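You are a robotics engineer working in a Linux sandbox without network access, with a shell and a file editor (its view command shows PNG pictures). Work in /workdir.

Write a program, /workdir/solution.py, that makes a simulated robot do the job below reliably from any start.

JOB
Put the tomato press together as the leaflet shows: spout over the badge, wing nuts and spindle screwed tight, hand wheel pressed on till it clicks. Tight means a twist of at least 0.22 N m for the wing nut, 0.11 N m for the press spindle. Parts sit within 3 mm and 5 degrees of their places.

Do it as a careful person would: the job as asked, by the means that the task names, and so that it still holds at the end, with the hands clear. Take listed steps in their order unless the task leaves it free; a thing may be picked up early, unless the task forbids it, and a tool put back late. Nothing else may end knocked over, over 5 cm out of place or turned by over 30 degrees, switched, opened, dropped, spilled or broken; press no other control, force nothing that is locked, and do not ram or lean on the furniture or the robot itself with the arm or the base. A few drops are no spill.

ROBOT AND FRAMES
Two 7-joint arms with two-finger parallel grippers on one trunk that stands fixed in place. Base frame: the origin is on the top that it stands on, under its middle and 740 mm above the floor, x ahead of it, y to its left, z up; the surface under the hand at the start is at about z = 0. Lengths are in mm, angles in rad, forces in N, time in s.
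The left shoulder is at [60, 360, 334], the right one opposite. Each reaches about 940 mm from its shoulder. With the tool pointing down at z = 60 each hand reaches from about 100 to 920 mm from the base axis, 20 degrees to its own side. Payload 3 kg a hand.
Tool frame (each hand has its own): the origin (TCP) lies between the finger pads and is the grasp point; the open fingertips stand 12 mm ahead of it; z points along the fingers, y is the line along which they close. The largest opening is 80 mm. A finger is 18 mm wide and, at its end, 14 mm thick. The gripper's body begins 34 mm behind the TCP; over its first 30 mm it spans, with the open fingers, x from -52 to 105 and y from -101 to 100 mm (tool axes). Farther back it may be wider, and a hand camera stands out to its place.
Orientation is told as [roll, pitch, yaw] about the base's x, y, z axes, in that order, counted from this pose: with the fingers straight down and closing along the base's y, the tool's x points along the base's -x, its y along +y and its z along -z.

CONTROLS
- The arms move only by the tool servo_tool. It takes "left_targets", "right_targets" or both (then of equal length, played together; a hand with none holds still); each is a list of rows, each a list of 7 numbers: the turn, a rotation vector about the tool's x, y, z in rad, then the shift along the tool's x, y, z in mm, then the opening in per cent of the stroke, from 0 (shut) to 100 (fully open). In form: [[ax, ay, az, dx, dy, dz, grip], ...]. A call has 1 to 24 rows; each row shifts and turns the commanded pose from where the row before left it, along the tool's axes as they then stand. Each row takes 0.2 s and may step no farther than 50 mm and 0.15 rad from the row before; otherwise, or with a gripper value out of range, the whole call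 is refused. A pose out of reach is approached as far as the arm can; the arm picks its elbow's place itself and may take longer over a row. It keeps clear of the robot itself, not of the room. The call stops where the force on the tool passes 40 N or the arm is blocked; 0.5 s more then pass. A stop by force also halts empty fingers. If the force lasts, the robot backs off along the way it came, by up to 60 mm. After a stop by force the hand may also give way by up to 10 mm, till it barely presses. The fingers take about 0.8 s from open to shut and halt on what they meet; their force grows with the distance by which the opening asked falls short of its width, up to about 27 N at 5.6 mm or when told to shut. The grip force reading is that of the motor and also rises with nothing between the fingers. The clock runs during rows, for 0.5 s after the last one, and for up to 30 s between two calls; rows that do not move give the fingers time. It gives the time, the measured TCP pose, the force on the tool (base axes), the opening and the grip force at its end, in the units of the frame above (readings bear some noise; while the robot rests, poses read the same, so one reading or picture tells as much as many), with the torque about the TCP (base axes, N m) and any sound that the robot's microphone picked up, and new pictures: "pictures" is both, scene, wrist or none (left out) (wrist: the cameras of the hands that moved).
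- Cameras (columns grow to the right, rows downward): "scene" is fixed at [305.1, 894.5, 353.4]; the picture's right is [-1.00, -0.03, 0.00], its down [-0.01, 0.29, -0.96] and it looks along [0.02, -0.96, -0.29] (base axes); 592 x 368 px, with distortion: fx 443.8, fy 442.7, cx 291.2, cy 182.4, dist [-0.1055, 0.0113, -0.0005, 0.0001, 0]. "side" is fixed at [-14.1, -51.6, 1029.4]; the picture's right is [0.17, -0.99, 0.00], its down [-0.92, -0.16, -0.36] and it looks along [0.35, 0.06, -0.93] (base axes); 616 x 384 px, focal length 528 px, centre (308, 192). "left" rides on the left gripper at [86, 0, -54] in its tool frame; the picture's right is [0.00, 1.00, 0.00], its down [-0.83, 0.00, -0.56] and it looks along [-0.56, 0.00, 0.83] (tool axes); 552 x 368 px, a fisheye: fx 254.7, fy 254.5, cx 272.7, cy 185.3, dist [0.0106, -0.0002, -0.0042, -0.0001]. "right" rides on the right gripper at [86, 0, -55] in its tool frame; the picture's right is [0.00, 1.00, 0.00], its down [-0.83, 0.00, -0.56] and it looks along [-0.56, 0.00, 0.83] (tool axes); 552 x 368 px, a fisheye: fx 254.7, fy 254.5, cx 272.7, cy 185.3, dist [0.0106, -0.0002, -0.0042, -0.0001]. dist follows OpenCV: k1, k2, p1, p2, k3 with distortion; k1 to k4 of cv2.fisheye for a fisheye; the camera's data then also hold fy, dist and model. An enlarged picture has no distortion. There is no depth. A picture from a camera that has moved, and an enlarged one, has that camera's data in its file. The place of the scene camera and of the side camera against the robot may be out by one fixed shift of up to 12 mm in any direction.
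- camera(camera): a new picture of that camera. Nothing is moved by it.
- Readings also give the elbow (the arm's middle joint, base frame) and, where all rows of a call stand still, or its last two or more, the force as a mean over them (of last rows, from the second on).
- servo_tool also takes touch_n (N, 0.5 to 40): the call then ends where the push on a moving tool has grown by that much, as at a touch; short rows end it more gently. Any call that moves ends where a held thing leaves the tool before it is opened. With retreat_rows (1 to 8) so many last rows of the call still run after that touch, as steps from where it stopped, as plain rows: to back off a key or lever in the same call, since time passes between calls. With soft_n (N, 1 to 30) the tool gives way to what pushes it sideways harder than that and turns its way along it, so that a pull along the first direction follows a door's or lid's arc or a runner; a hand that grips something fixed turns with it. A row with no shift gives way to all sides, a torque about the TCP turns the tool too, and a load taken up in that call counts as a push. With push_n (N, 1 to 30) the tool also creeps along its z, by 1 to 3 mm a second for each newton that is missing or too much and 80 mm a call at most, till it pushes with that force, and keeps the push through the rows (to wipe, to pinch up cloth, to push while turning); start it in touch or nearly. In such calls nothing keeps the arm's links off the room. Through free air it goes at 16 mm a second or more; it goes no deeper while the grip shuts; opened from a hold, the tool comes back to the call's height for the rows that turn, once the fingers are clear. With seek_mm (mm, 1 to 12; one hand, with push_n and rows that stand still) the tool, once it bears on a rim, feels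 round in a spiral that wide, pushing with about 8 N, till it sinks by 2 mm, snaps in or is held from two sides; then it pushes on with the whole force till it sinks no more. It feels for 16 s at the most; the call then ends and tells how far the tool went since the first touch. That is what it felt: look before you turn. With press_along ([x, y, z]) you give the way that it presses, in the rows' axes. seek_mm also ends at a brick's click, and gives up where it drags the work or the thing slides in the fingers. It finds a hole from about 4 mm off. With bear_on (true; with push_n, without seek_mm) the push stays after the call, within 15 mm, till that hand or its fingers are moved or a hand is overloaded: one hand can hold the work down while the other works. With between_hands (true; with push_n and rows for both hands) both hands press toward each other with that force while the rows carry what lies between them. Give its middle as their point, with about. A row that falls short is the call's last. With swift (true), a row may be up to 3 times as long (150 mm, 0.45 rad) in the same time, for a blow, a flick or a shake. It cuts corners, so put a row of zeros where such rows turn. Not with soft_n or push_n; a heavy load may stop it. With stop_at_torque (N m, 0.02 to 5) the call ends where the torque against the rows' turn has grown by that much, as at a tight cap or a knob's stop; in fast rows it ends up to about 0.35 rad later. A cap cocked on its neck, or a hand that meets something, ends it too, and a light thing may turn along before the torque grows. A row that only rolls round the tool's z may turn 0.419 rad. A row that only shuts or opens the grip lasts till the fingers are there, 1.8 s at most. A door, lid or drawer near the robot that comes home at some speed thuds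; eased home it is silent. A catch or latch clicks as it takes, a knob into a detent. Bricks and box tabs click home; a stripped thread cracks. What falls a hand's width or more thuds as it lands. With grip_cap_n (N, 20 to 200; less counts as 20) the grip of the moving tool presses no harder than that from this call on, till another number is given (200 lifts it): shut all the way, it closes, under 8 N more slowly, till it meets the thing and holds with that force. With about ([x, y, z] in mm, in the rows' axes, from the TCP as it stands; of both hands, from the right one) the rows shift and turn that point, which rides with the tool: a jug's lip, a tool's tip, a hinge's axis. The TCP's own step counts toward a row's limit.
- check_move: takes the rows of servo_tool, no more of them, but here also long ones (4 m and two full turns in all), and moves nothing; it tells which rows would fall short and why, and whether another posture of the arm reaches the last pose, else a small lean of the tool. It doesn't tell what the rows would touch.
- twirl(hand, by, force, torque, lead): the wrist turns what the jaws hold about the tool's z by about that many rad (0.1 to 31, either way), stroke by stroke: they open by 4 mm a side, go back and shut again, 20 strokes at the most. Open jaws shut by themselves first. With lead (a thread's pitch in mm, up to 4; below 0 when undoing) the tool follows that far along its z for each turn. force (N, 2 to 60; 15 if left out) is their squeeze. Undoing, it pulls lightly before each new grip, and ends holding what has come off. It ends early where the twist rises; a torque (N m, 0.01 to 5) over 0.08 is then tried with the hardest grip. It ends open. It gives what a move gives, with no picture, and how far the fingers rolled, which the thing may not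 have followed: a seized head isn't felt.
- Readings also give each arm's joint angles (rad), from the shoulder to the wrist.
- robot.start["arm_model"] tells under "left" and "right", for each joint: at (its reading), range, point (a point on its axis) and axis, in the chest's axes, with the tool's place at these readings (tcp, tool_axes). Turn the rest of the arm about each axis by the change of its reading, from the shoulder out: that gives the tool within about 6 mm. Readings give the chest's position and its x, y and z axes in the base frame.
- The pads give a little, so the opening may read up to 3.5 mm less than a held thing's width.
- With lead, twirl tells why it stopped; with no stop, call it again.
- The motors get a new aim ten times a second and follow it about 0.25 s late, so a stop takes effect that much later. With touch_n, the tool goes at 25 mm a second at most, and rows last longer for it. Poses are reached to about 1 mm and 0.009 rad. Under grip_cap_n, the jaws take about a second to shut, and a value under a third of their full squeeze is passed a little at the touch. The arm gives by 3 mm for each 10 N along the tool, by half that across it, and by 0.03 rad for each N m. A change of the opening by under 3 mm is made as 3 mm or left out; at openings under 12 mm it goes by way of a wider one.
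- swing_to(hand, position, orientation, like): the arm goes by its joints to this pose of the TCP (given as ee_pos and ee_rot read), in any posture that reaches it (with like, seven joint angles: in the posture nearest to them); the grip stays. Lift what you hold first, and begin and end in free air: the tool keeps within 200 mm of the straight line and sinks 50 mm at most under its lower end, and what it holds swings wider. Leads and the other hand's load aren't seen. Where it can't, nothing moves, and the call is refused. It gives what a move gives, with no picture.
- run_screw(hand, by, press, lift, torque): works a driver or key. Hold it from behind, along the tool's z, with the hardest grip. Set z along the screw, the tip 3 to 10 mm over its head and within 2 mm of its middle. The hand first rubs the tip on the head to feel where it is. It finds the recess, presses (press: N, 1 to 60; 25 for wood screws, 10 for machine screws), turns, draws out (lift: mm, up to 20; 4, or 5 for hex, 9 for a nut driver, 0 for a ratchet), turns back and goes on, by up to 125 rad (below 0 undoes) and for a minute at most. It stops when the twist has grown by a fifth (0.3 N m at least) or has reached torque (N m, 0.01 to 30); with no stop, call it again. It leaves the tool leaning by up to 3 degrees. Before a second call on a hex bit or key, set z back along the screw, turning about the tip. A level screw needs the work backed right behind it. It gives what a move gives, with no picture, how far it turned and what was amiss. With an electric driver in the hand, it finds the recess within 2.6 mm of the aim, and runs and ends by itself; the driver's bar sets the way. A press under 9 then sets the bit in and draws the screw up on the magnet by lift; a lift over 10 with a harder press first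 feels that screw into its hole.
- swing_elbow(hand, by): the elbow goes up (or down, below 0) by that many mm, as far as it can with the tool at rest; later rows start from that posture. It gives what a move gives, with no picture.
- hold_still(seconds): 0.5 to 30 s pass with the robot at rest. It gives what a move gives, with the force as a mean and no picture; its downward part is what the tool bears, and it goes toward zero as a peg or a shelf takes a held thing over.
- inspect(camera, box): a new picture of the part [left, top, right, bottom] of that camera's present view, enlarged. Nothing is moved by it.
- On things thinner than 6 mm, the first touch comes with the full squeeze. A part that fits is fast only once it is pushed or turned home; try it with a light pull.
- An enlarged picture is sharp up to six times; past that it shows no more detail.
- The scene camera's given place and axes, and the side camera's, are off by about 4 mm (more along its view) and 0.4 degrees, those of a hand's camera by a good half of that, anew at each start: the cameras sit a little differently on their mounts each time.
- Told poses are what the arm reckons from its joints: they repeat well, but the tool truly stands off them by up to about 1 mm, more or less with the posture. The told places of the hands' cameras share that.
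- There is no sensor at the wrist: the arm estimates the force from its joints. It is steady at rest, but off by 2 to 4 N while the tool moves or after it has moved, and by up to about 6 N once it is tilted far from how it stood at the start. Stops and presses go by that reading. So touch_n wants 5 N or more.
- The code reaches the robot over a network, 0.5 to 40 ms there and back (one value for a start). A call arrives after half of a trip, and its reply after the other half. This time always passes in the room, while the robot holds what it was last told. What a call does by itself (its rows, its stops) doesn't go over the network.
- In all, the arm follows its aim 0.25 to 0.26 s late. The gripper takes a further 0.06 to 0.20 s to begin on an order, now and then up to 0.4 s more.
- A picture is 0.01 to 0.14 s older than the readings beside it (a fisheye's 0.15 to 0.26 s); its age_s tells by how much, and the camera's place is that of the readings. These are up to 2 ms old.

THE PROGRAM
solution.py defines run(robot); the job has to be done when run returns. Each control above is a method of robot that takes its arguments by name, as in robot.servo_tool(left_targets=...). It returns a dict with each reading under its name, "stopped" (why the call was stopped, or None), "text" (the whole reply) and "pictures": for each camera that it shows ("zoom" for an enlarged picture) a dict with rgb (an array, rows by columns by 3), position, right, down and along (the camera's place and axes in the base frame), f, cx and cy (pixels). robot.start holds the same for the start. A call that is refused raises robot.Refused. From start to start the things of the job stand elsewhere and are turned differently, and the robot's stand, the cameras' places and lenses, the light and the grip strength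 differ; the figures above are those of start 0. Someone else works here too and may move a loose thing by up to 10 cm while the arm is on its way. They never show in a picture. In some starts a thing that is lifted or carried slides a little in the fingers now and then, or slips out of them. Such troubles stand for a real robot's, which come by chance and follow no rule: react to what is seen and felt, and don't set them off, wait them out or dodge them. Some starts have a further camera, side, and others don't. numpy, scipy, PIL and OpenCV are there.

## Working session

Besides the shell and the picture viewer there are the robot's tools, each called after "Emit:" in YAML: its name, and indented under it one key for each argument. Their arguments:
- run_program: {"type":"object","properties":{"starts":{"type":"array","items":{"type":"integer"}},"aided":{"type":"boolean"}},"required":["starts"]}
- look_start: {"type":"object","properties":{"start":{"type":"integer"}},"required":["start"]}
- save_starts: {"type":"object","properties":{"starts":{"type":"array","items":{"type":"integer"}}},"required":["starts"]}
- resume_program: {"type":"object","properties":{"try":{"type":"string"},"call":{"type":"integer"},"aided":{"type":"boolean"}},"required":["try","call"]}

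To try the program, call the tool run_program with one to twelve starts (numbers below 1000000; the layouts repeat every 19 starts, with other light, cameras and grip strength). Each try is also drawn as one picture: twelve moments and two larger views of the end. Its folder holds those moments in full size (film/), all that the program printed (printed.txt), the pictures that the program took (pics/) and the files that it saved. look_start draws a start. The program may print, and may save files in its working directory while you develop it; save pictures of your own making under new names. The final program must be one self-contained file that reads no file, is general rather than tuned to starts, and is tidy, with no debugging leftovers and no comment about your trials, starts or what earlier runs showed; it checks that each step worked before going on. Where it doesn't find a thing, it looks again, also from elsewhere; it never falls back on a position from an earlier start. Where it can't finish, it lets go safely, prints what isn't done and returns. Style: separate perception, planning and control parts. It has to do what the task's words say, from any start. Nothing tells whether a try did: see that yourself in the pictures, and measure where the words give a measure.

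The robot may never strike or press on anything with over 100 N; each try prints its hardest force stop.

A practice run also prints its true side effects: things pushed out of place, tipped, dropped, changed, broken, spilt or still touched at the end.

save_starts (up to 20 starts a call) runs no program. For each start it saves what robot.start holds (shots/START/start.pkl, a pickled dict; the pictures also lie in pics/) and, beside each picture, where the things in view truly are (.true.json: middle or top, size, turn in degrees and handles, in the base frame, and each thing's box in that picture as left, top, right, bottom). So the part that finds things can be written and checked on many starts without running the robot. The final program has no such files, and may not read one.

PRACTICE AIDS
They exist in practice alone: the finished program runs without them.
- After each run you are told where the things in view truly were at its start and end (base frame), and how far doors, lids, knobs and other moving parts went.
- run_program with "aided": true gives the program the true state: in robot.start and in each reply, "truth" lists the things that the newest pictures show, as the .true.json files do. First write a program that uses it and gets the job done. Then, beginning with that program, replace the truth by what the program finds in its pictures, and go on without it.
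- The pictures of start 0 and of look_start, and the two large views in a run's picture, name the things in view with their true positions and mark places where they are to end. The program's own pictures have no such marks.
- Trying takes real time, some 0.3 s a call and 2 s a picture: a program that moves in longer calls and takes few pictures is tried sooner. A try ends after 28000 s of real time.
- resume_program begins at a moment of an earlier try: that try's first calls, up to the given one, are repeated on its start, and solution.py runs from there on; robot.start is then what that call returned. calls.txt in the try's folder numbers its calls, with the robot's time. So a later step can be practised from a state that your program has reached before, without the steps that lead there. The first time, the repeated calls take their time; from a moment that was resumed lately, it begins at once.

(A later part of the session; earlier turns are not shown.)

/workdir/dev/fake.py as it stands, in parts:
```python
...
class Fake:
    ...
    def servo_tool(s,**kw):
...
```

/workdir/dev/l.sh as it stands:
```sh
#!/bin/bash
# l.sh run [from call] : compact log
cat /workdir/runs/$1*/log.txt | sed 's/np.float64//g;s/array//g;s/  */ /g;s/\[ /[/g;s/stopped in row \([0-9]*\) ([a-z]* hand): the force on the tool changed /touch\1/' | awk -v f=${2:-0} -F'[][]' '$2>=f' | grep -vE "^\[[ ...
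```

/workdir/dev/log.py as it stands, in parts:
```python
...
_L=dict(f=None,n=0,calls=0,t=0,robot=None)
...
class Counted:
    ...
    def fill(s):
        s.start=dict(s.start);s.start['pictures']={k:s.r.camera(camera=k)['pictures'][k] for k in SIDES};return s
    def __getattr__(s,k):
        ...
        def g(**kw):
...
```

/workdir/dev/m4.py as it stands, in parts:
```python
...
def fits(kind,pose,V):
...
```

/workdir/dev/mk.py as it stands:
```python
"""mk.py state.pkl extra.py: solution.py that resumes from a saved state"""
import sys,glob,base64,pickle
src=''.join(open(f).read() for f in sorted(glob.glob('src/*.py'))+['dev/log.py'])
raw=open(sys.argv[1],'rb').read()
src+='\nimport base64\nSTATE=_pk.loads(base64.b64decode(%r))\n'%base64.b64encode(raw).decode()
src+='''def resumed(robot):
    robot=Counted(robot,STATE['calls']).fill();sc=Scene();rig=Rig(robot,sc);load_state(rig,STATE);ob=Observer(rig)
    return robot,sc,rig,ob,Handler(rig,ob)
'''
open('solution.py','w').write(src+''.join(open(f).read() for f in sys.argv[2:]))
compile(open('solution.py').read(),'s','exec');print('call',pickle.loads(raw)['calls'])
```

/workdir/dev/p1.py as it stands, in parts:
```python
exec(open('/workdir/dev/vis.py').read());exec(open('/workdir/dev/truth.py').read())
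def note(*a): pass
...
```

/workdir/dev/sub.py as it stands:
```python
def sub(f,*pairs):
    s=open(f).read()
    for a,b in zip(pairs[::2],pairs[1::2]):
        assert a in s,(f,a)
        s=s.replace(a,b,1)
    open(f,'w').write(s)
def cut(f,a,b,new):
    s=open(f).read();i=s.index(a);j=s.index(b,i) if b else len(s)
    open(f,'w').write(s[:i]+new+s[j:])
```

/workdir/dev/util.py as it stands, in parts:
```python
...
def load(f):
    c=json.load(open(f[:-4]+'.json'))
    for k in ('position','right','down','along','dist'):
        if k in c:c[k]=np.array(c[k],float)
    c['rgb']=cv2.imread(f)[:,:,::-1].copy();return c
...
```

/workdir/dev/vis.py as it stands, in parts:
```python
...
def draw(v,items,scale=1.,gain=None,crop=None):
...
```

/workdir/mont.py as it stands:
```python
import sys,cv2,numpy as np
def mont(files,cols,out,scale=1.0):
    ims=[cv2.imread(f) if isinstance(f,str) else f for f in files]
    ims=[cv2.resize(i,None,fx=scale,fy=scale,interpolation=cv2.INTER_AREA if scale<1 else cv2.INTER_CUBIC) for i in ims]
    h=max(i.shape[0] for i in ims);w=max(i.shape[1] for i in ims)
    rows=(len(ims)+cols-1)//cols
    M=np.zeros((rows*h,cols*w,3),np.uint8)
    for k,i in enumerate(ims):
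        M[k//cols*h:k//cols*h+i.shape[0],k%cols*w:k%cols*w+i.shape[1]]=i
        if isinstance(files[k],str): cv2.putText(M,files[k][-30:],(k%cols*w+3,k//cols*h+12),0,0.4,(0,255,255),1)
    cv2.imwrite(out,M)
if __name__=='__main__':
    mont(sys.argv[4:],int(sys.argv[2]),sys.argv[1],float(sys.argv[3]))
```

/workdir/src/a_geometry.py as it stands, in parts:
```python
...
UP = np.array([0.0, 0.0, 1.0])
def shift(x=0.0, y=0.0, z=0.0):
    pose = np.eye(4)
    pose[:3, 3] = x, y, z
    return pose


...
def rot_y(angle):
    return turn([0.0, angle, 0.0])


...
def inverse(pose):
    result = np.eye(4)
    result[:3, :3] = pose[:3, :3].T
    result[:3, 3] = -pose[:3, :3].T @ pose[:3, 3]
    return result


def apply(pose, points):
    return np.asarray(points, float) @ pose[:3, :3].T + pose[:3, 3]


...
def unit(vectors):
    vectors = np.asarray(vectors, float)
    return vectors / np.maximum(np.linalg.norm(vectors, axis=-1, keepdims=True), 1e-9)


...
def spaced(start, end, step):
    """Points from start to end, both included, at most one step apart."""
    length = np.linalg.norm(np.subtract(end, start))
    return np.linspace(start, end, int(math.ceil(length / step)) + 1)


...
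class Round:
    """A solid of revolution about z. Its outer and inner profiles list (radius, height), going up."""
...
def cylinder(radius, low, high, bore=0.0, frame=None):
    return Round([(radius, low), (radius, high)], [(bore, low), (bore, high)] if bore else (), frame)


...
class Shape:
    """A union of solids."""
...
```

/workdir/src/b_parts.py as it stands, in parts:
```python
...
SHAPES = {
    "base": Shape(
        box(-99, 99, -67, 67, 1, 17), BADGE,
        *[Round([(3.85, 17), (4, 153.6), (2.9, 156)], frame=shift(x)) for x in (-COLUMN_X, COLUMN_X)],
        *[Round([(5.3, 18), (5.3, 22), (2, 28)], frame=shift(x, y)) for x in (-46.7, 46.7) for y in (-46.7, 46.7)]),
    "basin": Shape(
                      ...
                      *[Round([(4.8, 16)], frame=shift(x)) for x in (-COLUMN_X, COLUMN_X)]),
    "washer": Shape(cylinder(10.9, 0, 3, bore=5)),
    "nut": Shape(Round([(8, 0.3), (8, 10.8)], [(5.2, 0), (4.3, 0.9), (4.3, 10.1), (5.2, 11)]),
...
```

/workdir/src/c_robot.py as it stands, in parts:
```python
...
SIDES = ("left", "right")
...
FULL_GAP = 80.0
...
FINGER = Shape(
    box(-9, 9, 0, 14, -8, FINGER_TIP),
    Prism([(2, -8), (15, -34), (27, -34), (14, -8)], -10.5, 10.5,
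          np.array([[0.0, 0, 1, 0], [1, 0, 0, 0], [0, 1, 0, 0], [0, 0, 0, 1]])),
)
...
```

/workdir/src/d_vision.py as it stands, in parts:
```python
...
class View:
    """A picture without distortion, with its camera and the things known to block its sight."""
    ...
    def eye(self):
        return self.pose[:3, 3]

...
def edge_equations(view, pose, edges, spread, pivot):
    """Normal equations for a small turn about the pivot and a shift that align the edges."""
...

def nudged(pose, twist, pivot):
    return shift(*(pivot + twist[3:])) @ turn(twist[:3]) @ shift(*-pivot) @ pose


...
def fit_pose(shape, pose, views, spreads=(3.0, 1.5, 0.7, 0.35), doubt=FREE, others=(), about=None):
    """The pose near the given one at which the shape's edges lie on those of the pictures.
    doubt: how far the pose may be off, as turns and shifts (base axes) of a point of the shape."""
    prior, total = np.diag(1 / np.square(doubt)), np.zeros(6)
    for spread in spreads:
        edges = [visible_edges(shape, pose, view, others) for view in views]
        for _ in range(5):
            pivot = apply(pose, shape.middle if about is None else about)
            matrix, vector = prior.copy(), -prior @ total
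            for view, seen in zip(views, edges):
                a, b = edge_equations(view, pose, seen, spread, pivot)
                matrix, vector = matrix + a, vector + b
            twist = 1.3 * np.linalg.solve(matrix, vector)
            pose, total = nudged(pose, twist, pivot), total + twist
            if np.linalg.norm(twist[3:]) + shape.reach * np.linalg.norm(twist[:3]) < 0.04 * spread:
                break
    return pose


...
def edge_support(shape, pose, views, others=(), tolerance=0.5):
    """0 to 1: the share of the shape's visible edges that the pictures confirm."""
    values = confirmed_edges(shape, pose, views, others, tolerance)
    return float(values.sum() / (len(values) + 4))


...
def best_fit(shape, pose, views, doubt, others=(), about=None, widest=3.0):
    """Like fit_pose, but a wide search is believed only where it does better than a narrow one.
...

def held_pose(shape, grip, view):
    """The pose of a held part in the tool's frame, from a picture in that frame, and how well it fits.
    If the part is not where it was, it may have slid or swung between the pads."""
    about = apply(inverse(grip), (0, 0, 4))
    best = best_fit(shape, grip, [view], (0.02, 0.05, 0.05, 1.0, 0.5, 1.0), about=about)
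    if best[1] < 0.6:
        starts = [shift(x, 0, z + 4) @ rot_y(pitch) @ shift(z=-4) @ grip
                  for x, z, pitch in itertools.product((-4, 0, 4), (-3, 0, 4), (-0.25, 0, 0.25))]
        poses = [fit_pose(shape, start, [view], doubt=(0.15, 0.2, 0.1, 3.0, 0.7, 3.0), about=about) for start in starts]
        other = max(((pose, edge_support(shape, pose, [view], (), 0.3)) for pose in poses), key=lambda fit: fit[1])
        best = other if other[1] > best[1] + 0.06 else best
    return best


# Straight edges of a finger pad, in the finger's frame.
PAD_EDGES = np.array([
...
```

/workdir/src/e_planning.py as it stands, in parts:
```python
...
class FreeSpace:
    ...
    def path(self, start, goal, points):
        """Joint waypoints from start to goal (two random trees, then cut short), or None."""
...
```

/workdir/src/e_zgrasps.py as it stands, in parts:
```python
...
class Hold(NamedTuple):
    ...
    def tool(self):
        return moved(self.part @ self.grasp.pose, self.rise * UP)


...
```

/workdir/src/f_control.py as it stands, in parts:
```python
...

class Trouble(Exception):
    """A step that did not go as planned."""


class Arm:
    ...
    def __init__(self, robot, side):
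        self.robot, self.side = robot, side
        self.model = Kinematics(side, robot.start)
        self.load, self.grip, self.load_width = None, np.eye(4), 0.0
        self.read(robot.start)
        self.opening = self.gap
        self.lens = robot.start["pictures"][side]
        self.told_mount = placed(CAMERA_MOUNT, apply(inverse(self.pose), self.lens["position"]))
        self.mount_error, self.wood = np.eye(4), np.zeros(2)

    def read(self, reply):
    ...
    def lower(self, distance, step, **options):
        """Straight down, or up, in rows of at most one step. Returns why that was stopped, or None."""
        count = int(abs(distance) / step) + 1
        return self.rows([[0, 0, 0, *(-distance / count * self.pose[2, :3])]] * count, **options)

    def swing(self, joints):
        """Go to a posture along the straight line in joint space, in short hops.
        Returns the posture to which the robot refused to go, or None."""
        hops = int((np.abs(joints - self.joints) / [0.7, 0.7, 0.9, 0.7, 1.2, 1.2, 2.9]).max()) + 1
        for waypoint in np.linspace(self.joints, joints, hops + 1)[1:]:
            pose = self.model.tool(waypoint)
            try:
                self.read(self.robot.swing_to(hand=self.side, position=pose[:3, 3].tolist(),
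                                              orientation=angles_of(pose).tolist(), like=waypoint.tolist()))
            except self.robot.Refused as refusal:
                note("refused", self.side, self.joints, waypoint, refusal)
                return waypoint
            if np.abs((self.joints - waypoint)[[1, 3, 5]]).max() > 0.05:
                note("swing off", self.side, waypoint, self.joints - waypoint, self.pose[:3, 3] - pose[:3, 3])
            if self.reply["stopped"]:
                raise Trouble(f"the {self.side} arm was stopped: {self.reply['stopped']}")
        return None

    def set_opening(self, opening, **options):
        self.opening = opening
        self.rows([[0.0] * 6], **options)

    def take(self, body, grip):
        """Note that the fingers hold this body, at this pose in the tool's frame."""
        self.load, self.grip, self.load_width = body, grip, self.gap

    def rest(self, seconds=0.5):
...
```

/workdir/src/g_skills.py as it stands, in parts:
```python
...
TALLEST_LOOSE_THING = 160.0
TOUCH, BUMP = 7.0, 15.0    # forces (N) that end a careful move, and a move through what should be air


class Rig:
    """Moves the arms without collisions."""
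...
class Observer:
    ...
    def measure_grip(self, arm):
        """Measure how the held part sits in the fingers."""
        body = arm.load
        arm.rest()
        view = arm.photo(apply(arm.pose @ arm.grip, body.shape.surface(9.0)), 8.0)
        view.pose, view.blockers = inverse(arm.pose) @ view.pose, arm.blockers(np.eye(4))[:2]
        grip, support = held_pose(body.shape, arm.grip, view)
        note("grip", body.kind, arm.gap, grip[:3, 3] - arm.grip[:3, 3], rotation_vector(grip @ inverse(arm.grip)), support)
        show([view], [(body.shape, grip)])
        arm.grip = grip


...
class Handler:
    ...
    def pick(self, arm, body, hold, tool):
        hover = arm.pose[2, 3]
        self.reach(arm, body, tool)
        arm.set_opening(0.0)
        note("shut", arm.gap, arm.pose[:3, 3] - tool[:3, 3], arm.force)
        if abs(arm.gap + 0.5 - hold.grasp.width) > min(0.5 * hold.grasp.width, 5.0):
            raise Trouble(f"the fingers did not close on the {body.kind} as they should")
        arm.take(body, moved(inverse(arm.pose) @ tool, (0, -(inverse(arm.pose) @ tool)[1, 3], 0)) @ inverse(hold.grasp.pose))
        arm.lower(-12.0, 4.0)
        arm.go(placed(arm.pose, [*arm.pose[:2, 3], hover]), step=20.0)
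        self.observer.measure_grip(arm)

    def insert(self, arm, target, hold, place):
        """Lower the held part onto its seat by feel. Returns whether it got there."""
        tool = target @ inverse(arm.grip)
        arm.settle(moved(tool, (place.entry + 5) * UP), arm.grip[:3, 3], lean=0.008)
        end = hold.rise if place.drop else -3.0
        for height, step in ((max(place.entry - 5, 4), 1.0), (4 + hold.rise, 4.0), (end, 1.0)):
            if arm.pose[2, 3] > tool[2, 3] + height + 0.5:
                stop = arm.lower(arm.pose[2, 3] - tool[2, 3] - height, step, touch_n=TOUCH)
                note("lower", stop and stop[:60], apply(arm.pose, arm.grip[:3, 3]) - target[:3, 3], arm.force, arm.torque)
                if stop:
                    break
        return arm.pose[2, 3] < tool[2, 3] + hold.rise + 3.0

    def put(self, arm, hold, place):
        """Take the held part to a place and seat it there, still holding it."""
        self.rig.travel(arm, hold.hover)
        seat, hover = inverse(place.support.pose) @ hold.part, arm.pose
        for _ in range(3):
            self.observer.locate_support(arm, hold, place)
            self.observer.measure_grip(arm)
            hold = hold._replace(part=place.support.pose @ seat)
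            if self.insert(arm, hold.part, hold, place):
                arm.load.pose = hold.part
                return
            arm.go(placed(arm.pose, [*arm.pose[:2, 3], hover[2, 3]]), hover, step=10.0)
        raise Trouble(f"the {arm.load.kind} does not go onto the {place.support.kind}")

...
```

```bash
cd /workdir && dev/l.sh 025 | grep -v "TRUTH column sleeve\|TRUTH press crossbar [0-9.-]* [0-9.-]* 2" | cut -c1-150
```

```text
[358] ===== sleeve left 0.000 1.437 True 32.000 32.000 0.000
[359] TRUTH press base 297.000 57.000 78.000 -95.000 0
[359] TRUTH juice basin 287.000 57.000 31.000 -95.000 0
[359] TRUTH draining disc 299.000 57.000 33.000 0 0
[359] TRUTH pierced drum 300.000 58.000 55.000 0 0
[359] TRUTH pressing plate 300.000 58.000 76.000 0 0
[359] TRUTH thrust button 300.000 58.000 107.000 0 0
[359] TRUTH washer 270.000 -95.000 18.000 0 0
[359] TRUTH washer 270.000 -145.000 18.000 0 0
[359] TRUTH wing nut 226.000 -172.000 16.000 0.000 90
[359] TRUTH wing nut 310.000 -250.000 16.000 -136.000 90
[359] TRUTH press spindle 232.000 -210.000 20.000 -165.000 90
[359] TRUTH hand wheel 337.000 -328.000 22.000 0 0
[359] TRUTH white peg board 340.000 -200.000 21.000 0 0
[360] TRUTH press leaflet 614.000 76.000 133.000 0 0
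[369] examine sleeve [360.22 -154.13 61.83] 0.000 moved [-0.11 1.48 -1.17] 0.835
[371] settle 1 [-0.08 0.56 0.03] 0.005
[372] down False [0.68 0.54 -0.33] [2.20 -0.10 1.60]
[373] TRUTH wing nut 228.000 -172.000 16.000 0.000 90
[373] TRUTH wing nut 312.000 -248.000 16.000 -136.000 90
[373] TRUTH press spindle 232.000 -212.000 20.000 -79.000 90
[373] shut 18.200 [0.68 0.54 -0.23] [2.20 -0.20 1.70]
[374] TRUTH press spindle 235.000 -226.000 20.000 -79.000 90
[377] grip sleeve 18.200 [-0.53 0.20 0.23] [0.00 -0.00 0.00] 0.863
[388] press [297.92 57.85 0.24] -1.655 moved [0.61 0.19 0.98] 0.720
[388] support base [298.06 57.34 -0.82] moved [0.14 -0.51 -1.06] 0.720
[390] grip sleeve 18.200 [-0.28 0.52 0.22] [-0.00 0.00 0.00] 0.797
[392] settle 1 [0.07 0.19 0.39] 0.003
[393] lower None [-0.27 -0.19 132.61] [0.40 -0.70 -0.80] [-0.01 0.09 0.05]
[395] lower None [-0.51 0.30 4.50] [-2.20 3.30 2.20] [-0.02 0.31 0.12]
[396] lower None [-0.22 0.25 0.30] [-2.40 1.40 1.50] [-0.06 0.12 0.18]
[397] open 32.300 [1.90 0.10 2.90]
[407] press [298.69 57.66 0.59] -1.655 moved [0.63 0.32 1.41] 0.617
[407] examine sleeve [290.44 -23.65 72.80] 0.000 moved [0.08 0.55 0.62] 0.842
[407] off [-0.21 -1.18 -0.79] -1.954
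[407] ===== sleeve right 0.000 1.360 True 32.000 32.000 0.000
[420] examine sleeve [359.07 -101.42 62.12] 0.000 moved [-0.86 -0.24 -0.88] 0.813
[423] settle 2 [0.07 0.26 -0.18] 0.007
[424] down False [-0.27 0.14 -1.02] [-1.60 -1.90 0.80]
[425] shut 19.500 [-0.37 0.14 -1.02] [-1.50 -1.80 1.00]
[429] grip sleeve 19.500 [-0.63 -0.10 0.06] [0.01 0.00 0.00] 0.757
[431] TRUTH white drying board 345.000 335.000 4.000 0 0
[439] press [297.46 57.35 -0.06] -1.655 moved [-1.23 -0.30 -0.65] 0.724
[439] support base [297.49 57.71 -0.76] moved [0.03 0.36 -0.70] 0.700
[441] grip sleeve 19.500 [-0.67 -0.83 -0.32] [-0.00 -0.00 0.01] 0.740
[444] settle 2 [0.06 -0.17 0.36] 0.002
[445] lower None [-0.26 0.17 132.64] [-0.90 -2.20 0.20] [0.42 -0.04 -0.12]
[447] lower None [-0.16 0.37 3.54] [-0.60 -1.60 0.70] [0.33 -0.06 -0.06]
[448] lower None [-0.16 0.47 0.74] [-1.10 -0.90 0.50] [0.33 -0.09 -0.05]
[449] open 32.300 [-1.20 -0.90 1.30]
[459] press [297.77 56.92 -0.91] -1.658 moved [0.28 -0.79 -0.15] 0.693
[459] examine sleeve [304.95 139.23 71.68] 0.000 moved [0.26 -0.23 -0.56] 0.737
[459] off [-0.56 -0.17 -0.41] 1.877
[459] ===== crossbar right 0.000 0.181 True 44.000 44.000 0.000
[470] examine crossbar [428.84 -199.99 18.80] 0.000 moved [-1.11 1.08 -1.20] 0.744
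[475] settle 4 [-0.16 0.21 -0.30] 0.004
[476] TRUTH washer 270.000 -95.000 17.000 0 0
[476] TRUTH washer 270.000 -145.000 17.000 0 0
[476] TRUTH hand wheel 337.000 -328.000 21.000 0 0
[476] down False [-0.24 0.29 -0.50] [0.40 -2.10 2.90]
[477] TRUTH washer 272.000 -95.000 17.000 0 0
[477] TRUTH washer 272.000 -145.000 17.000 0 0
[477] TRUTH wing nut 230.000 -172.000 16.000 0.000 90
[477] TRUTH wing nut 313.000 -248.000 16.000 -136.000 90
[477] TRUTH press spindle 237.000 -226.000 20.000 -79.000 90
[477] TRUTH hand wheel 339.000 -328.000 21.000 0 0
[477] TRUTH white peg board 342.000 -200.000 21.000 0 0
[477] shut 32.000 [-0.04 0.69 -0.60] [-0.50 -1.50 3.70]
[478] TRUTH press crossbar 429.000 -200.000 31.000 -90.000 0
[478] TRUTH washer 272.000 -95.000 18.000 0 0
[478] TRUTH washer 272.000 -145.000 18.000 0 0
[478] TRUTH hand wheel 339.000 -328.000 22.000 0 0
[479] TRUTH press crossbar 429.000 -200.000 67.000 -90.000 0
[481] grip crossbar 32.000 [-0.73 0.50 -0.34] [0.00 0.00 -0.00] 0.720
[482] TRUTH press crossbar 428.000 -199.000 198.000 -90.000 0
[483] TRUTH press crossbar 298.000 57.000 189.000 -95.000 0
[488] TRUTH press crossbar 298.000 58.000 189.000 -95.000 0
[493] TRUTH press crossbar 297.000 57.000 189.000 -95.000 0
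[493] press [297.14 56.55 -0.21] -1.655 moved [-0.63 -0.37 0.70] 0.663
[493] support base [296.89 56.44 -0.09] moved [-0.25 -0.12 0.12] 0.650
[495] grip crossbar 32.000 [-0.27 0.27 0.50] [0.00 -0.00 -0.00] 0.747
[496] TRUTH press crossbar 299.000 56.000 174.000 -95.000 0
[496] settle 0 [-0.32 -0.11 0.37] 0.005
[497] TRUTH press crossbar 299.000 56.000 164.000 -95.000 0
[497] lower None [0.25 0.30 22.83] [-1.40 -0.90 -2.30] [0.28 -0.20 -0.02]
[498] TRUTH press crossbar 298.000 56.000 156.000 -95.000 1
[498] lower touch4[0.05 0.27 14.73] [-1.30 -0.80 -2.90] [0.15 -0.14 -0.04]
[499] TRUTH press crossbar 298.000 57.000 188.000 -95.000 1
[504] TRUTH press crossbar 299.000 56.000 184.000 -95.000 1
[509] TRUTH press crossbar 297.000 57.000 184.000 -95.000 1
[509] press [296.99 56.53 -0.22] -1.655 moved [0.10 0.09 -0.14] 0.690
[509] support base [296.75 56.32 -0.04] moved [-0.24 -0.21 0.19] 0.660
[511] grip crossbar 32.000 [0.38 -0.08 3.69] [0.00 -0.02 -0.00] 0.762
[512] TRUTH press crossbar 299.000 56.000 173.000 -95.000 1
[514] TRUTH press crossbar 298.000 56.000 174.000 -95.000 0
[516] TRUTH press crossbar 299.000 56.000 173.000 -95.000 0
[517] TRUTH press crossbar 298.000 57.000 174.000 -95.000 0
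[517] settle 4 [-0.65 0.35 0.41] 0.005
[518] TRUTH press crossbar 298.000 57.000 165.000 -95.000 0
[518] lower None [-0.55 0.05 24.19] [0.00 -1.10 -2.00] [0.28 0.06 -0.08]
[519] TRUTH press crossbar 298.000 57.000 144.000 -95.000 0
[519] lower None [-0.45 0.55 3.39] [-0.90 -1.90 -2.20] [0.30 -0.05 -0.15]
[520] TRUTH press crossbar 298.000 57.000 140.000 -95.000 0
[520] lower None [-0.10 0.26 -0.91] [-1.20 -2.00 1.60] [0.57 -0.13 -0.05]
[521] open 43.900 [-0.90 -2.00 -0.50]
[531] press [296.80 56.29 0.32] -1.656 moved [0.05 -0.03 0.35] 0.641
[531] examine crossbar [296.60 56.41 139.13] 0.000 moved [-0.13 0.07 -0.84] 0.762
[531] off [-0.09 -0.19 -1.19] 3.137
[531] ===== washer left 0.000 1.166 True 34.000 34.000 2.500
[543] examine washer [271.15 -144.20 16.30] 0.000 moved [0.97 1.29 -1.20] 0.819
[545] settle 1 [-0.05 -0.40 0.30] 0.003
[546] down False [0.05 0.10 -0.80] [0.00 0.30 2.70]
[547] TRUTH washer 271.000 -145.000 18.000 0 1
[547] shut 21.100 [0.05 0.10 -0.80] [0.00 0.30 2.80]
[548] TRUTH washer 271.000 -145.000 30.000 0 1
[549] TRUTH washer 271.000 -145.000 64.000 0 1
[551] grip washer 21.100 [-1.31 0.38 0.21] [-0.01 0.01 0.00] 0.813
[552] TRUTH washer 272.000 -144.000 195.000 0 1
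[553] TRUTH washer 282.000 -86.000 197.000 0 1
[554] TRUTH washer 290.000 -26.000 195.000 0 1
[555] TRUTH washer 359.000 14.000 195.000 0 1
[558] TRUTH washer 290.000 -26.000 196.000 0 1
[560] press [297.51 57.54 0.10] -1.649 moved [0.70 1.25 -0.22] 0.669
[560] support base [297.76 57.87 -0.24] moved [0.26 0.33 -0.35] 0.712
[562] grip washer 21.100 [-0.97 -0.34 1.09] [-0.00 -0.03 0.01] 0.805
[563] TRUTH washer 288.000 -25.000 165.000 0 1
[564] TRUTH washer 289.000 -25.000 165.000 0 1
[565] settle 2 [-0.09 -0.06 -0.00] 0.001
[566] TRUTH washer 288.000 -25.000 158.000 0 1
[566] lower None [0.00 -0.36 9.40] [0.50 2.30 5.50] [-0.05 0.15 0.01]
[567] TRUTH washer 288.000 -26.000 156.000 0 15
[567] lower None [0.20 -0.56 7.70] [-1.00 2.00 7.90] [-0.01 -0.05 0.06]
[568] TRUTH washer 288.000 -25.000 155.000 0 38
[568] lower touch6[-0.01 -0.24 5.80] [1.60 -0.20 0.00] [0.07 0.18 -0.04]
[569] TRUTH washer 290.000 -26.000 196.000 0 40
[570] TRUTH washer 359.000 14.000 196.000 0 40
[573] TRUTH washer 289.000 -25.000 196.000 0 40
[574] TRUTH washer 290.000 -25.000 196.000 0 40
[575] press [297.73 57.67 0.04] -1.651 moved [-0.03 -0.21 0.28] 0.684
[575] support base [297.90 58.02 -0.31] moved [0.17 0.35 -0.35] 0.742
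[576] TRUTH washer 290.000 -25.000 197.000 0 40
[577] grip washer 20.800 [1.55 0.32 -2.80] [-0.01 -0.52 -0.01] 0.859
[578] TRUTH washer 292.000 -25.000 163.000 0 9
[579] TRUTH washer 291.000 -24.000 164.000 0 9
[580] TRUTH washer 291.000 -24.000 163.000 0 9
[581] TRUTH washer 291.000 -25.000 164.000 0 9
[582] settle 4 [0.11 -0.27 -0.01] 0.004
[583] TRUTH washer 291.000 -24.000 156.000 0 9
[583] lower touch11[0.29 0.27 9.11] [0.10 -1.10 1.20] [-0.01 -0.11 -0.09]
[584] TRUTH washer 290.000 -26.000 197.000 0 40
[585] TRUTH washer 359.000 14.000 197.000 0 40
[589] TRUTH washer 291.000 -26.000 196.000 0 40
[590] press [297.49 57.51 0.21] -1.649 moved [-0.41 -0.50 0.53] 0.667
[590] support base [297.86 57.79 -0.20] moved [0.36 0.28 -0.41] 0.735
[592] grip washer 20.800 [-0.46 -0.20 0.05] [-0.00 -0.09 -0.00] 0.864
[593] TRUTH washer 291.000 -24.000 164.000 0 4
[593] settle 0 [0.14 -0.10 -0.33] 0.005
[594] TRUTH washer 291.000 -24.000 156.000 0 4
[594] lower touch11[0.28 -0.00 9.62] [0.70 -1.60 1.10] [0.07 -0.10 -0.07]
[595] TRUTH washer 289.000 -27.000 196.000 0 40
```

```bash
cd /workdir && ls runs/025_start23 | grep -E "^s.*_(543|551|562|577|481)"; python3 mont.py v/a.jpg 2 1 runs/025_start23/s*_543.jpg runs/025_start23/s*_551.jpg runs/025_start23/s*_562.jpg
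```

```text
s019_481.jpg
s032_543.jpg
s033_543.jpg
s034_551.jpg
s037_562.jpg
s040_577.jpg
```

View /workdir/v/a.jpg

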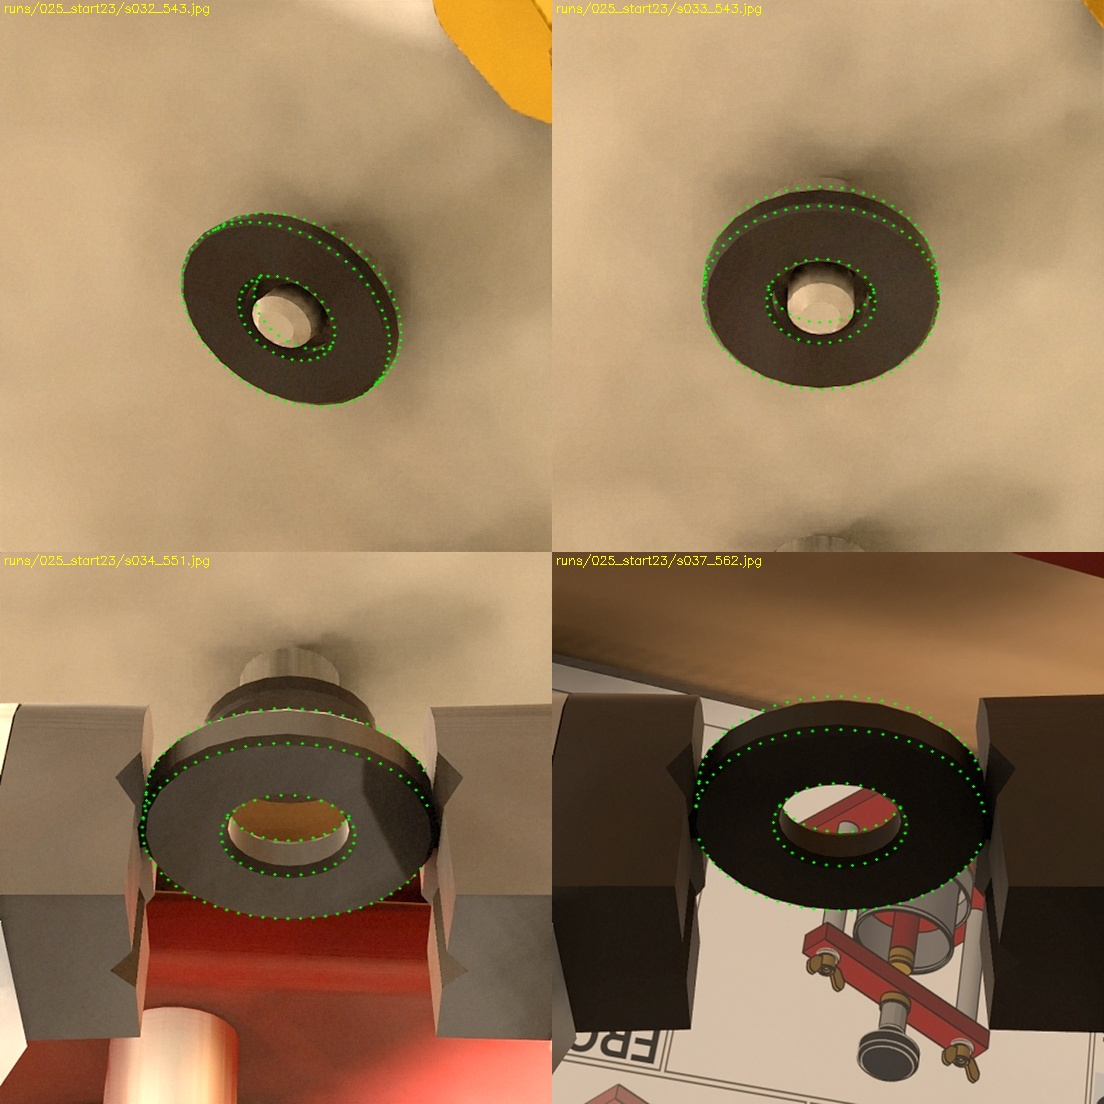

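```bash
cd /workdir
python3 - <<'E'
exec(open('dev/sub.py').read())
sub('src/b_parts.py','Shape(cylinder(10.9, 0, 3, bore=5))','Shape(Round([(11, 0.2), (11, 2.8)], [(5.1, 0), (4.5, 0.6), (4.5, 2.4), (5.1, 3)]))')
sub('src/d_vision.py',
'''def nudged(''','''def discount_size(matrix, vector, sight, doubt):
    """The equations if, by its size in the picture, a thing's distance is known only within the doubt."""
    along = np.r_[0.0, 0.0, 0.0, unit(sight)]
    column = matrix @ along
    gain = column / (along @ column + 1 / doubt ** 2)
    return matrix - np.outer(gain, column), vector - gain * (along @ vector)


def nudged(''',
'''    doubt: how far the pose may be off, as turns and shifts (base axes) of a point of the shape."""
    prior, total = np.diag(1 / np.square(doubt)), np.zeros(6)
''','''    doubt: how far the pose may be off, as turns and shifts (base axes) of a point of the shape;
    or their covariance."""
    prior, total = np.linalg.inv(doubt if np.ndim(doubt) == 2 else np.diag(np.square(doubt))), np.zeros(6)
    size_doubt = 0.3 / np.median(shape.high - shape.low)
''',
'''                a, b = edge_equations(view, pose, seen, spread, pivot)
''','''                sight = apply(pose, shape.middle) - view.eye
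                a, b = discount_size(*edge_equations(view, pose, seen, spread, pivot), sight,
                                     size_doubt * np.linalg.norm(sight))
''')
cut('src/d_vision.py','def held_pose','# Straight edges of a finger','''def held_pose(shape, grip, view, downs):
    """The pose of a held part in the tool's frame, from a picture in that frame, and how well it fits.
    It may have swung between the pads, or slid in one of the directions that have been down."""
    about = apply(inverse(grip), (0, 0, 4))
    slides = np.c_[np.zeros((len(downs), 3)), np.multiply(downs, (1, 0, 1))]
    doubt = np.diag(np.square((0.02, 0.05, 0.05, 0.35, 0.5, 0.35))) + 4.0 * slides.T @ slides / len(slides)
    best = best_fit(shape, grip, [view], doubt, about=about)
    if best[1] < 0.6:
        starts = [shift(*far * slides.mean(0)[3:]) @ shift(x, 0, 4) @ rot_y(pitch) @ shift(z=-4) @ grip
                  for far, x, pitch in itertools.product((0, 4, 8), (-3, 0, 3), (-0.3, 0, 0.3))]
        poses = [fit_pose(shape, start, [view], doubt=(0.15, 0.2, 0.1, 2.0, 0.7, 2.0), about=about) for start in starts]
        other = max(((pose, edge_support(shape, pose, [view], (), 0.3)) for pose in poses), key=lambda fit: fit[1])
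        best = other if other[1] > best[1] + 0.06 else best
    return best


''')
sub('src/g_skills.py','''        grip, support = held_pose(body.shape, arm.grip, view)
''','''        grip, support = held_pose(body.shape, arm.grip, view, [arm.last_down, -arm.pose[2, :3]])
''','''        arm.grip = grip
''','''        arm.grip, arm.last_down = grip, -arm.pose[2, :3]
''')
sub('src/f_control.py','''        self.load, self.grip, self.load_width = body, grip, self.gap
''','''        self.load, self.grip, self.load_width, self.last_down = body, grip, self.gap, -self.pose[2, :3]
''','''        self.load, self.grip, self.load_width = None, np.eye(4), 0.0
''','''        self.load, self.grip, self.load_width, self.last_down = None, np.eye(4), 0.0, UP
''')
E
cat >> dev/vis.py <<'E'
def note(*a): pass
def show(*a): pass
_IDX={}
def load_dump(f):
    """views, items, others of a dNNN dump"""
    import os
    d=os.path.dirname(f)
    if d not in _IDX:
        _IDX[d]={}
        for p in glob.glob(d+'/pics/*zoom*.png'): _IDX[d][int(cv2.imread(p).sum())]=p
    V,I,O=pickle.load(open(f,'rb'));S=dict(SHAPES,finger=FINGER);g=lambda L:[(S[n],p) for n,p in L];views=[]
    for s,pose,fo,c,b,w in V:
        v=View(cv2.imread(_IDX[d][s])[:,:,::-1].copy(),pose,fo,c,g(b));v.wood=w;views.append(v)
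    return views,g(I),g(O)
E
cat > dev/g1.py <<'E'
exec(open('dev/vis.py').read())
# free-depth vs held_pose on in-hand dumps
ims=[]
for f in sorted(glob.glob('runs/02[45]_start23/d*.pkl')):
    V,I,O=pickle.load(open(f,'rb'))
    if len(V)!=1: continue
    views,items,_=load_dump(f);sh,g=items[0]
    keep=discount_size
    discount_size=lambda m,v,s,d:(m,v)
    p=g
    for k in range(3): p=fit_pose(sh,p,views,(0.7,.35,.35),doubt=(0.02,0.05,0.05,10,10,10))
    discount_size=keep
    print(f[5:],I[0][0],'logged',g[:3,3].round(2),'free',p[:3,3].round(2),round(edge_support(sh,p,views,(),.3),2))
E
python3 dev/g1.py
```

```text
024_start23/d003_75_basin.pkl basin logged [-0.2   0.43 17.52] free [-0.22  0.47 17.52] 0.69
024_start23/d006_88_basin.pkl basin logged [ 0.04  0.36 17.33] free [ 0.05  0.35 17.33] 0.73
024_start23/d011_122_disc.pkl disc logged [ 8.4   0.42 21.64] free [ 8.37  0.49 21.64] 0.77
024_start23/d012_127_disc.pkl disc logged [ 8.33  0.63 21.49] free [ 8.34  0.65 21.47] 0.74
024_start23/d017_166_disc.pkl disc logged [-0.14  0.41 21.25] free [-0.14  0.41 21.25] 0.71
024_start23/d020_186_disc.pkl disc logged [-0.35  0.05 21.62] free [-0.35  0.05 21.62] 0.71
024_start23/d025_224_drum.pkl drum logged [ -3.17 -46.21  60.48] free [ -3.39 -46.32  61.06] 0.78
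024_start23/d028_237_drum.pkl drum logged [ -2.95 -46.23  60.55] free [ -3.02 -46.33  60.68] 0.74
024_start23/d033_279_plate.pkl plate logged [-0.06  1.78 48.85] free [-0.06  1.79 48.84] 0.68
024_start23/d036_292_plate.pkl plate logged [ 0.73  1.44 49.12] free [ 0.73  1.44 49.12] 0.74
024_start23/d041_328_button.pkl button logged [7.83 0.81 9.  ] free [7.81 0.82 9.02] 0.88
024_start23/d044_340_button.pkl button logged [8.4  0.83 9.61] free [8.38 0.84 9.63] 0.87
024_start23/d049_376_sleeve.pkl sleeve logged [ -0.53   0.5  107.52] free [ -0.61   0.49 107.72] 0.87
024_start23/d052_389_sleeve.pkl sleeve logged [ -0.72   0.73 107.56] free [ -0.76   0.72 107.68] 0.79
025_start23/d003_377_sleeve.pkl sleeve logged [ -0.06  -0.02 107.4 ] free [ -0.11  -0.02 107.53] 0.86
025_start23/d006_390_sleeve.pkl sleeve logged [ -0.34   0.5  107.61] free [ -0.4    0.5  107.77] 0.8
025_start23/d011_429_sleeve.pkl sleeve logged [ -0.81   0.44 106.44] free [ -0.88   0.42 106.64] 0.75
025_start23/d014_441_sleeve.pkl sleeve logged [ -1.49  -0.4  106.12] free [ -1.54  -0.37 106.26] 0.74
025_start23/d019_481_crossbar.pkl crossbar logged [-0.04  0.47 13.06] free [-0.84  0.52 13.36] 0.71
025_start23/d024_495_crossbar.pkl crossbar logged [-0.32  0.74 13.56] free [-0.92  0.82 13.81] 0.73
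025_start23/d029_511_crossbar.pkl crossbar logged [ 0.06  0.66 17.25] free [-0.54  0.73 17.61] 0.76
025_start23/d034_551_washer.pkl washer logged [-1.21  0.42  8.91] free [-1.71  0.44  9.22] 0.81
025_start23/d037_562_washer.pkl washer logged [-2.18  0.08 10.  ] free [-2.45  0.1  10.09] 0.84
025_start23/d040_577_washer.pkl washer logged [-0.63  0.4   7.2 ] free [-2.04  0.41  7.96] 0.87
025_start23/d043_592_washer.pkl washer logged [-1.09  0.2   7.24] free [-2.1   0.19  7.84] 0.87
```

```bash
cd /workdir && awk '$1>=543 && $1<=568' runs/025_start23/moves.txt | sed 's/  */ /g' | cut -c1-150; cat > dev/g2.py <<'E'
exec(open('dev/vis.py').read())
ims=[]
for f in sys.argv[1:]:
    views,items,others=load_dump(f);sh,g=items[0]
    p=fit_pose(sh,g,views,(0.7,.35,.35),doubt=(0.02,0.05,0.05,10,10,10),others=others);print(p[:3,3])
    ims+=[draw(v,[(sh,p)],2.,crop=40) for v in views]
H=max(i.shape[0] for i in ims)
cv2.imwrite('v/a.jpg',np.hstack([np.pad(i,((0,H-i.shape[0]),(0,0),(0,0))) for i in ims]))
E
python3 dev/g2.py runs/025_start23/d034_551_washer.pkl runs/025_start23/d037_562_washer.pkl
```

```text
544 servo l 1 [ 270.90 -144.80 46.70] [-0.00 0.00 1.56] [ 0.75 0.56 0.38 2.19 -0.46 0.47 -3.23] [1.40 1.50 1.30] 32.3 
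545 servo l 1 [ 271.20 -143.80 46.00] [-0.00 0.00 1.56] [ 0.75 0.56 0.38 2.19 -0.46 0.47 -3.23] [1.40 1.60 0.70] 32.3 
546 servo l 9 [ 271.20 -144.10 23.50] [-0.00 0.00 1.56] [ 0.78 0.61 0.35 2.17 -0.50 0.43 -3.20] [0.00 0.30 2.70] 32.3 {'touch_n': 9.0} 
547 servo l 1 [ 271.20 -144.10 23.50] [-0.00 0.00 1.56] [ 0.78 0.61 0.35 2.17 -0.50 0.43 -3.20] [0.00 0.30 2.80] 21.1 
548 servo l 4 [ 271.10 -143.80 35.60] [-0.00 -0.00 1.56] [ 0.78 0.58 0.35 2.19 -0.46 0.45 -3.23] [ 1.60 -1.10 0.40] 21.1 
549 servo l 2 [ 271.30 -143.90 69.80] [-0.00 -0.00 1.56] [ 0.73 0.50 0.41 2.21 -0.41 0.51 -3.26] [ 1.90 -0.10 0.40] 21.1 
552 servo l 4 [ 271.90 -143.40 200.60] [-0.00 -0.00 1.56] [ 0.58 0.21 0.60 2.21 -0.17 0.76 -3.43] [ 1.60 0.40 -0.50] 21.1 
553 swing l 0 [281.60 -86.20 202.40] [-0.01 0.00 -2.24] [ 0.67 0.05 0.44 2.38 -0.04 0.72 -1.11] [0.20 0.80 1.00] 21.1 
554 swing l 0 [290.30 -25.60 201.20] [ 0.00 -0.00 0.26] [ 0.59 -0.09 0.44 2.55 0.06 0.68 1.25] [ 0.00 -0.60 0.00] 21.1 
555 servo l 3 [359.40 14.40 201.00] [0.00 0.00 0.26] [ 0.51 -0.07 0.35 2.52 0.03 0.68 1.09] [ 2.30 -0.20 1.30] 21.1 
558 servo l 3 [290.00 -25.60 201.80] [0.00 0.00 0.26] [ 0.59 -0.09 0.45 2.55 0.06 0.68 1.25] [2.40 0.40 0.40] 21.1 
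563 servo l 2 [288.20 -24.40 170.30] [-0.02 0.02 0.26] [ 0.59 -0.02 0.45 2.58 0.06 0.57 1.25] [2.60 0.60 1.00] 21.1 
564 servo l 1 [289.30 -24.60 170.60] [-0.02 0.02 0.26] [ 0.58 -0.02 0.45 2.57 0.06 0.58 1.25] [1.10 1.30 0.00] 21.1 
565 servo l 1 [288.70 -24.20 170.80] [-0.01 0.02 0.26] [ 0.59 -0.02 0.45 2.57 0.06 0.58 1.24] [0.40 1.20 0.00] 21.1 
566 servo l 10 [288.60 -24.60 163.20] [-0.02 0.02 0.26] [0.58 0.00 0.45 2.58 0.04 0.55 1.26] [0.50 2.30 5.50] 21.1 {'touch_n': 7.0} 
567 servo l 1 [288.80 -24.80 161.50] [-0.02 0.02 0.26] [0.58 0.01 0.45 2.58 0.04 0.55 1.26] [-1.00 2.00 7.90] 21.1 {'touch_n': 7.0} 
568 servo l 6 [288.60 -24.50 159.60] [-0.01 0.02 0.26] [0.58 0.01 0.45 2.58 0.04 0.55 1.26] [ 1.60 -0.20 0.00] 20.8 {'touch_n': 7.0} stopped in row 6 
[-1.714  0.44   9.227]
[-2.429  0.1   10.072]
```

View /workdir/v/a.jpg

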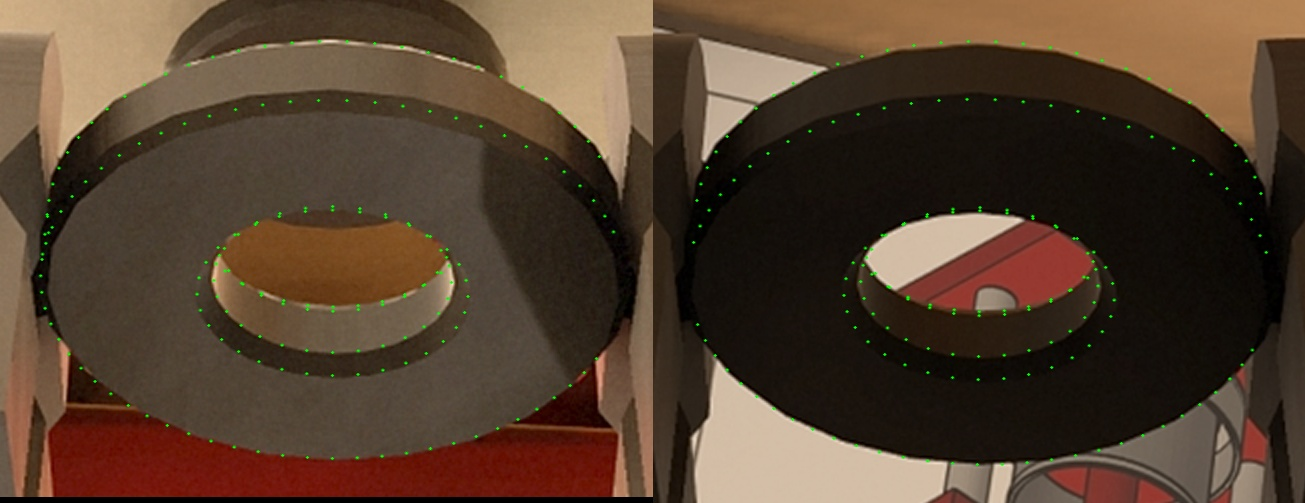

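```bash
cd /workdir && python3 - <<'E'
exec(open('dev/sub.py').read())
sub('src/b_parts.py','Shape(Round([(11, 0.2), (11, 2.8)], [(5.1, 0), (4.5, 0.6), (4.5, 2.4), (5.1, 3)]))','''Shape(Round([(10.35, 0), (10.95, 0.6), (10.95, 2.4), (10.35, 3)],
                          [(5.1, 0), (4.5, 0.6), (4.5, 2.4), (5.1, 3)]))''')
E
python3 dev/g2.py runs/025_start23/d034_551_washer.pkl runs/025_start23/d037_562_washer.pkl; python3 dev/g1.py | tail -4
```

```text
[1.093 0.482 7.287]
[1.124 0.109 7.604]
025_start23/d034_551_washer.pkl washer logged [-1.21  0.42  8.91] free [1.22 0.49 7.19] 0.81
025_start23/d037_562_washer.pkl washer logged [-2.18  0.08 10.  ] free [1.26 0.11 7.51] 0.81
025_start23/d040_577_washer.pkl washer logged [-0.63  0.4   7.2 ] free [0.35 0.41 6.22] 0.85
025_start23/d043_592_washer.pkl washer logged [-1.09  0.2   7.24] free [0.35 0.18 6.05] 0.86
```

```bash
cd /workdir && python3 - <<'E'
exec(open('dev/sub.py').read())
sub('src/b_parts.py','Round([(10.35, 0), (10.95, 0.6), (10.95, 2.4), (10.35, 3)]','Round([(10.45, 0), (10.95, 0.5), (10.95, 2.5), (10.45, 3)]')
sub('src/d_vision.py','size_doubt = 0.3 /','size_doubt = 0.45 /')
cut('src/g_skills.py','''        end = hold.rise if place.drop''','''    def put(''','''        end = hold.rise if place.drop else -3.0
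        for height, step in ((max(place.entry - 5, 4), 1.0), (4 + hold.rise, 4.0), (end, 1.0)):
            if not arm.feel_down(tool[2, 3] + height, step):
                break
        note("inserted", apply(arm.pose, arm.grip[:3, 3]) - target[:3, 3], arm.force, arm.torque)
        return arm.pose[2, 3] < tool[2, 3] + hold.rise + 3.0

''')
sub('src/f_control.py','''    def swing(self, joints):''','''    def feel_down(self, height, step, force=TOUCH):
        """Down to a height, going on after a touch as long as the tool gets deeper. Returns whether it got there."""
        for attempt in range(4):
            before = self.pose[2, 3]
            if before < height + 0.5 or not self.lower(before - height, 1.0 if attempt else step, touch_n=force):
                return True
            note("touch", self.pose[2, 3] - height, self.force)
            if before - self.pose[2, 3] < 1.5 or self.pose[2, 3] < height + 4 and step <= 1.0:
                break
        return False

    def swing(self, joints):''',
'''    def take(self, body, grip):''','''    def shut_gently(self, width):
        """Close the fingers on something of about this width, without knocking it."""
        steps = [*spaced(self.gap, max(width - 4, 0.0), 3.5)[1:], 0.0] if width > 12 else [0.0]
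        self.opening = 0.0
        targets = [[0.0] * 6 + [float(gap / FULL_GAP * 100)] for gap in steps]
        self.read(self.robot.servo_tool(**{self.side + "_targets": targets}, pictures="none"))

    def take(self, body, grip):''',
'''class Trouble(Exception):''','''TOUCH, BUMP = 7.0, 15.0    # forces (N) that end a careful move, and a move through what should be air


class Trouble(Exception):''')
sub('src/g_skills.py','''TOUCH, BUMP = 7.0, 15.0    # forces (N) that end a careful move, and a move through what should be air
''','','''        arm.set_opening(0.0)
        note("shut"''','''        arm.shut_gently(hold.grasp.width)
        note("shut"''')
E
ls runs/025_start23/state*; python3 dev/mk.py runs/025_start23/state_0531_washer.pkl dev/z2.py; head -3 runs/025_start23/calls.txt; tail -1 runs/025_start23/calls.txt
```

```text
runs/025_start23/state_0358_sleeve.pkl
runs/025_start23/state_0407_sleeve.pkl
runs/025_start23/state_0459_crossbar.pkl
runs/025_start23/state_0531_washer.pkl
call 531
1 1.1 s servo_tool
2 2.5 s servo_tool
3 3.5 s hold_still
597 806.1 s servo_tool
```

```bash
cd /workdir && python3 - <<'E'
exec(open('dev/sub.py').read())
sub('dev/log.py',"for k in SIDES};return s","for k in SIDES};_L['calls']+=2;return s")
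import pickle
f='runs/025_start23/state_0531_washer.pkl';S=pickle.load(open(f,'rb'));S['calls']=533;pickle.dump(S,open(f,'wb'))
E
python3 dev/mk.py runs/025_start23/state_0531_washer.pkl dev/z2.py; sed -n '530,536p' runs/025_start23/calls.txt
```

```text
call 533
530 714.7 s servo_tool
531 715.8 s hold_still
532 715.8 s inspect
533 717.0 s servo_tool
534 721.3 s swing_to
535 722.7 s swing_to
536 723.4 s servo_tool
```

Emit:
resume_program:
  try: "025_start23"
  call: 533
  aided: true

```text
start 23: the program ran to its end; ended at 846 s after 103 calls; force stops 1, the hardest at 40 N; side effects: none; picture: runs/026_start23/film.png
truly, at the start (base frame, mm): press base middle [297.0, 57.0, 78.0], turned -95.0 degrees; juice basin middle [401.0, 410.0, 21.0], turned -90.0 degrees; draining disc middle [257.0, 415.0, 19.0], turned -90.0 degrees; pierced drum middle [415.0, 255.0, 41.0], turned -90.0 degrees; pressing plate middle [270.0, 260.0, 40.0], turned -90.0 degrees; thrust button middle [205.0, -130.0, 12.0], turned 98.0 degrees; press crossbar middle [430.0, -200.0, 20.0], turned -90.0 degrees; column sleeve middle [360.0, -100.0, 63.0], turned -90.0 degrees; washer middle [270.0, -95.0, 18.0], turned -90.0 degrees; column sleeve middle [360.0, -155.0, 63.0], turned -90.0 degrees; washer middle [270.0, -145.0, 18.0], turned -90.0 degrees; wing nut middle [226.0, -172.0, 16.0], turned 0.0 degrees; wing nut middle [310.0, -250.0, 16.0], turned -136.0 degrees; press spindle middle [232.0, -210.0, 20.0], turned -165.0 degrees; hand wheel middle [337.0, -328.0, 22.0], turned -112.0 degrees; press leaflet middle [614.0, 76.0, 133.0], turned -95.0 degrees
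truly, at the end (base frame, mm): press base middle [297.0, 57.0, 78.0], turned -95.0 degrees; juice basin middle [287.0, 57.0, 31.0], turned -95.0 degrees; pierced drum middle [300.0, 58.0, 55.0], turned -93.0 degrees; pressing plate middle [300.0, 58.0, 76.0], turned -138.0 degrees; thrust button middle [300.0, 58.0, 107.0], turned 123.0 degrees; press crossbar middle [298.0, 58.0, 140.0], turned -95.0 degrees; column sleeve middle [305.0, 140.0, 73.0], turned 155.0 degrees; washer middle [305.0, 139.0, 146.0], turned -51.0 degrees; column sleeve middle [290.0, -24.0, 73.0], turned 36.0 degrees; washer middle [290.0, -25.0, 146.0], turned -164.0 degrees; wing nut middle [228.0, -172.0, 16.0], turned 0.0 degrees; wing nut middle [312.0, -248.0, 16.0], turned -136.0 degrees; press spindle middle [235.0, -226.0, 20.0], turned -79.0 degrees; hand wheel middle [337.0, -328.0, 22.0], turned -112.0 degrees; white drying board middle [345.0, 335.0, 4.0], turned -90.0 degrees; press leaflet middle [614.0, 76.0, 133.0], turned -95.0 degrees
```

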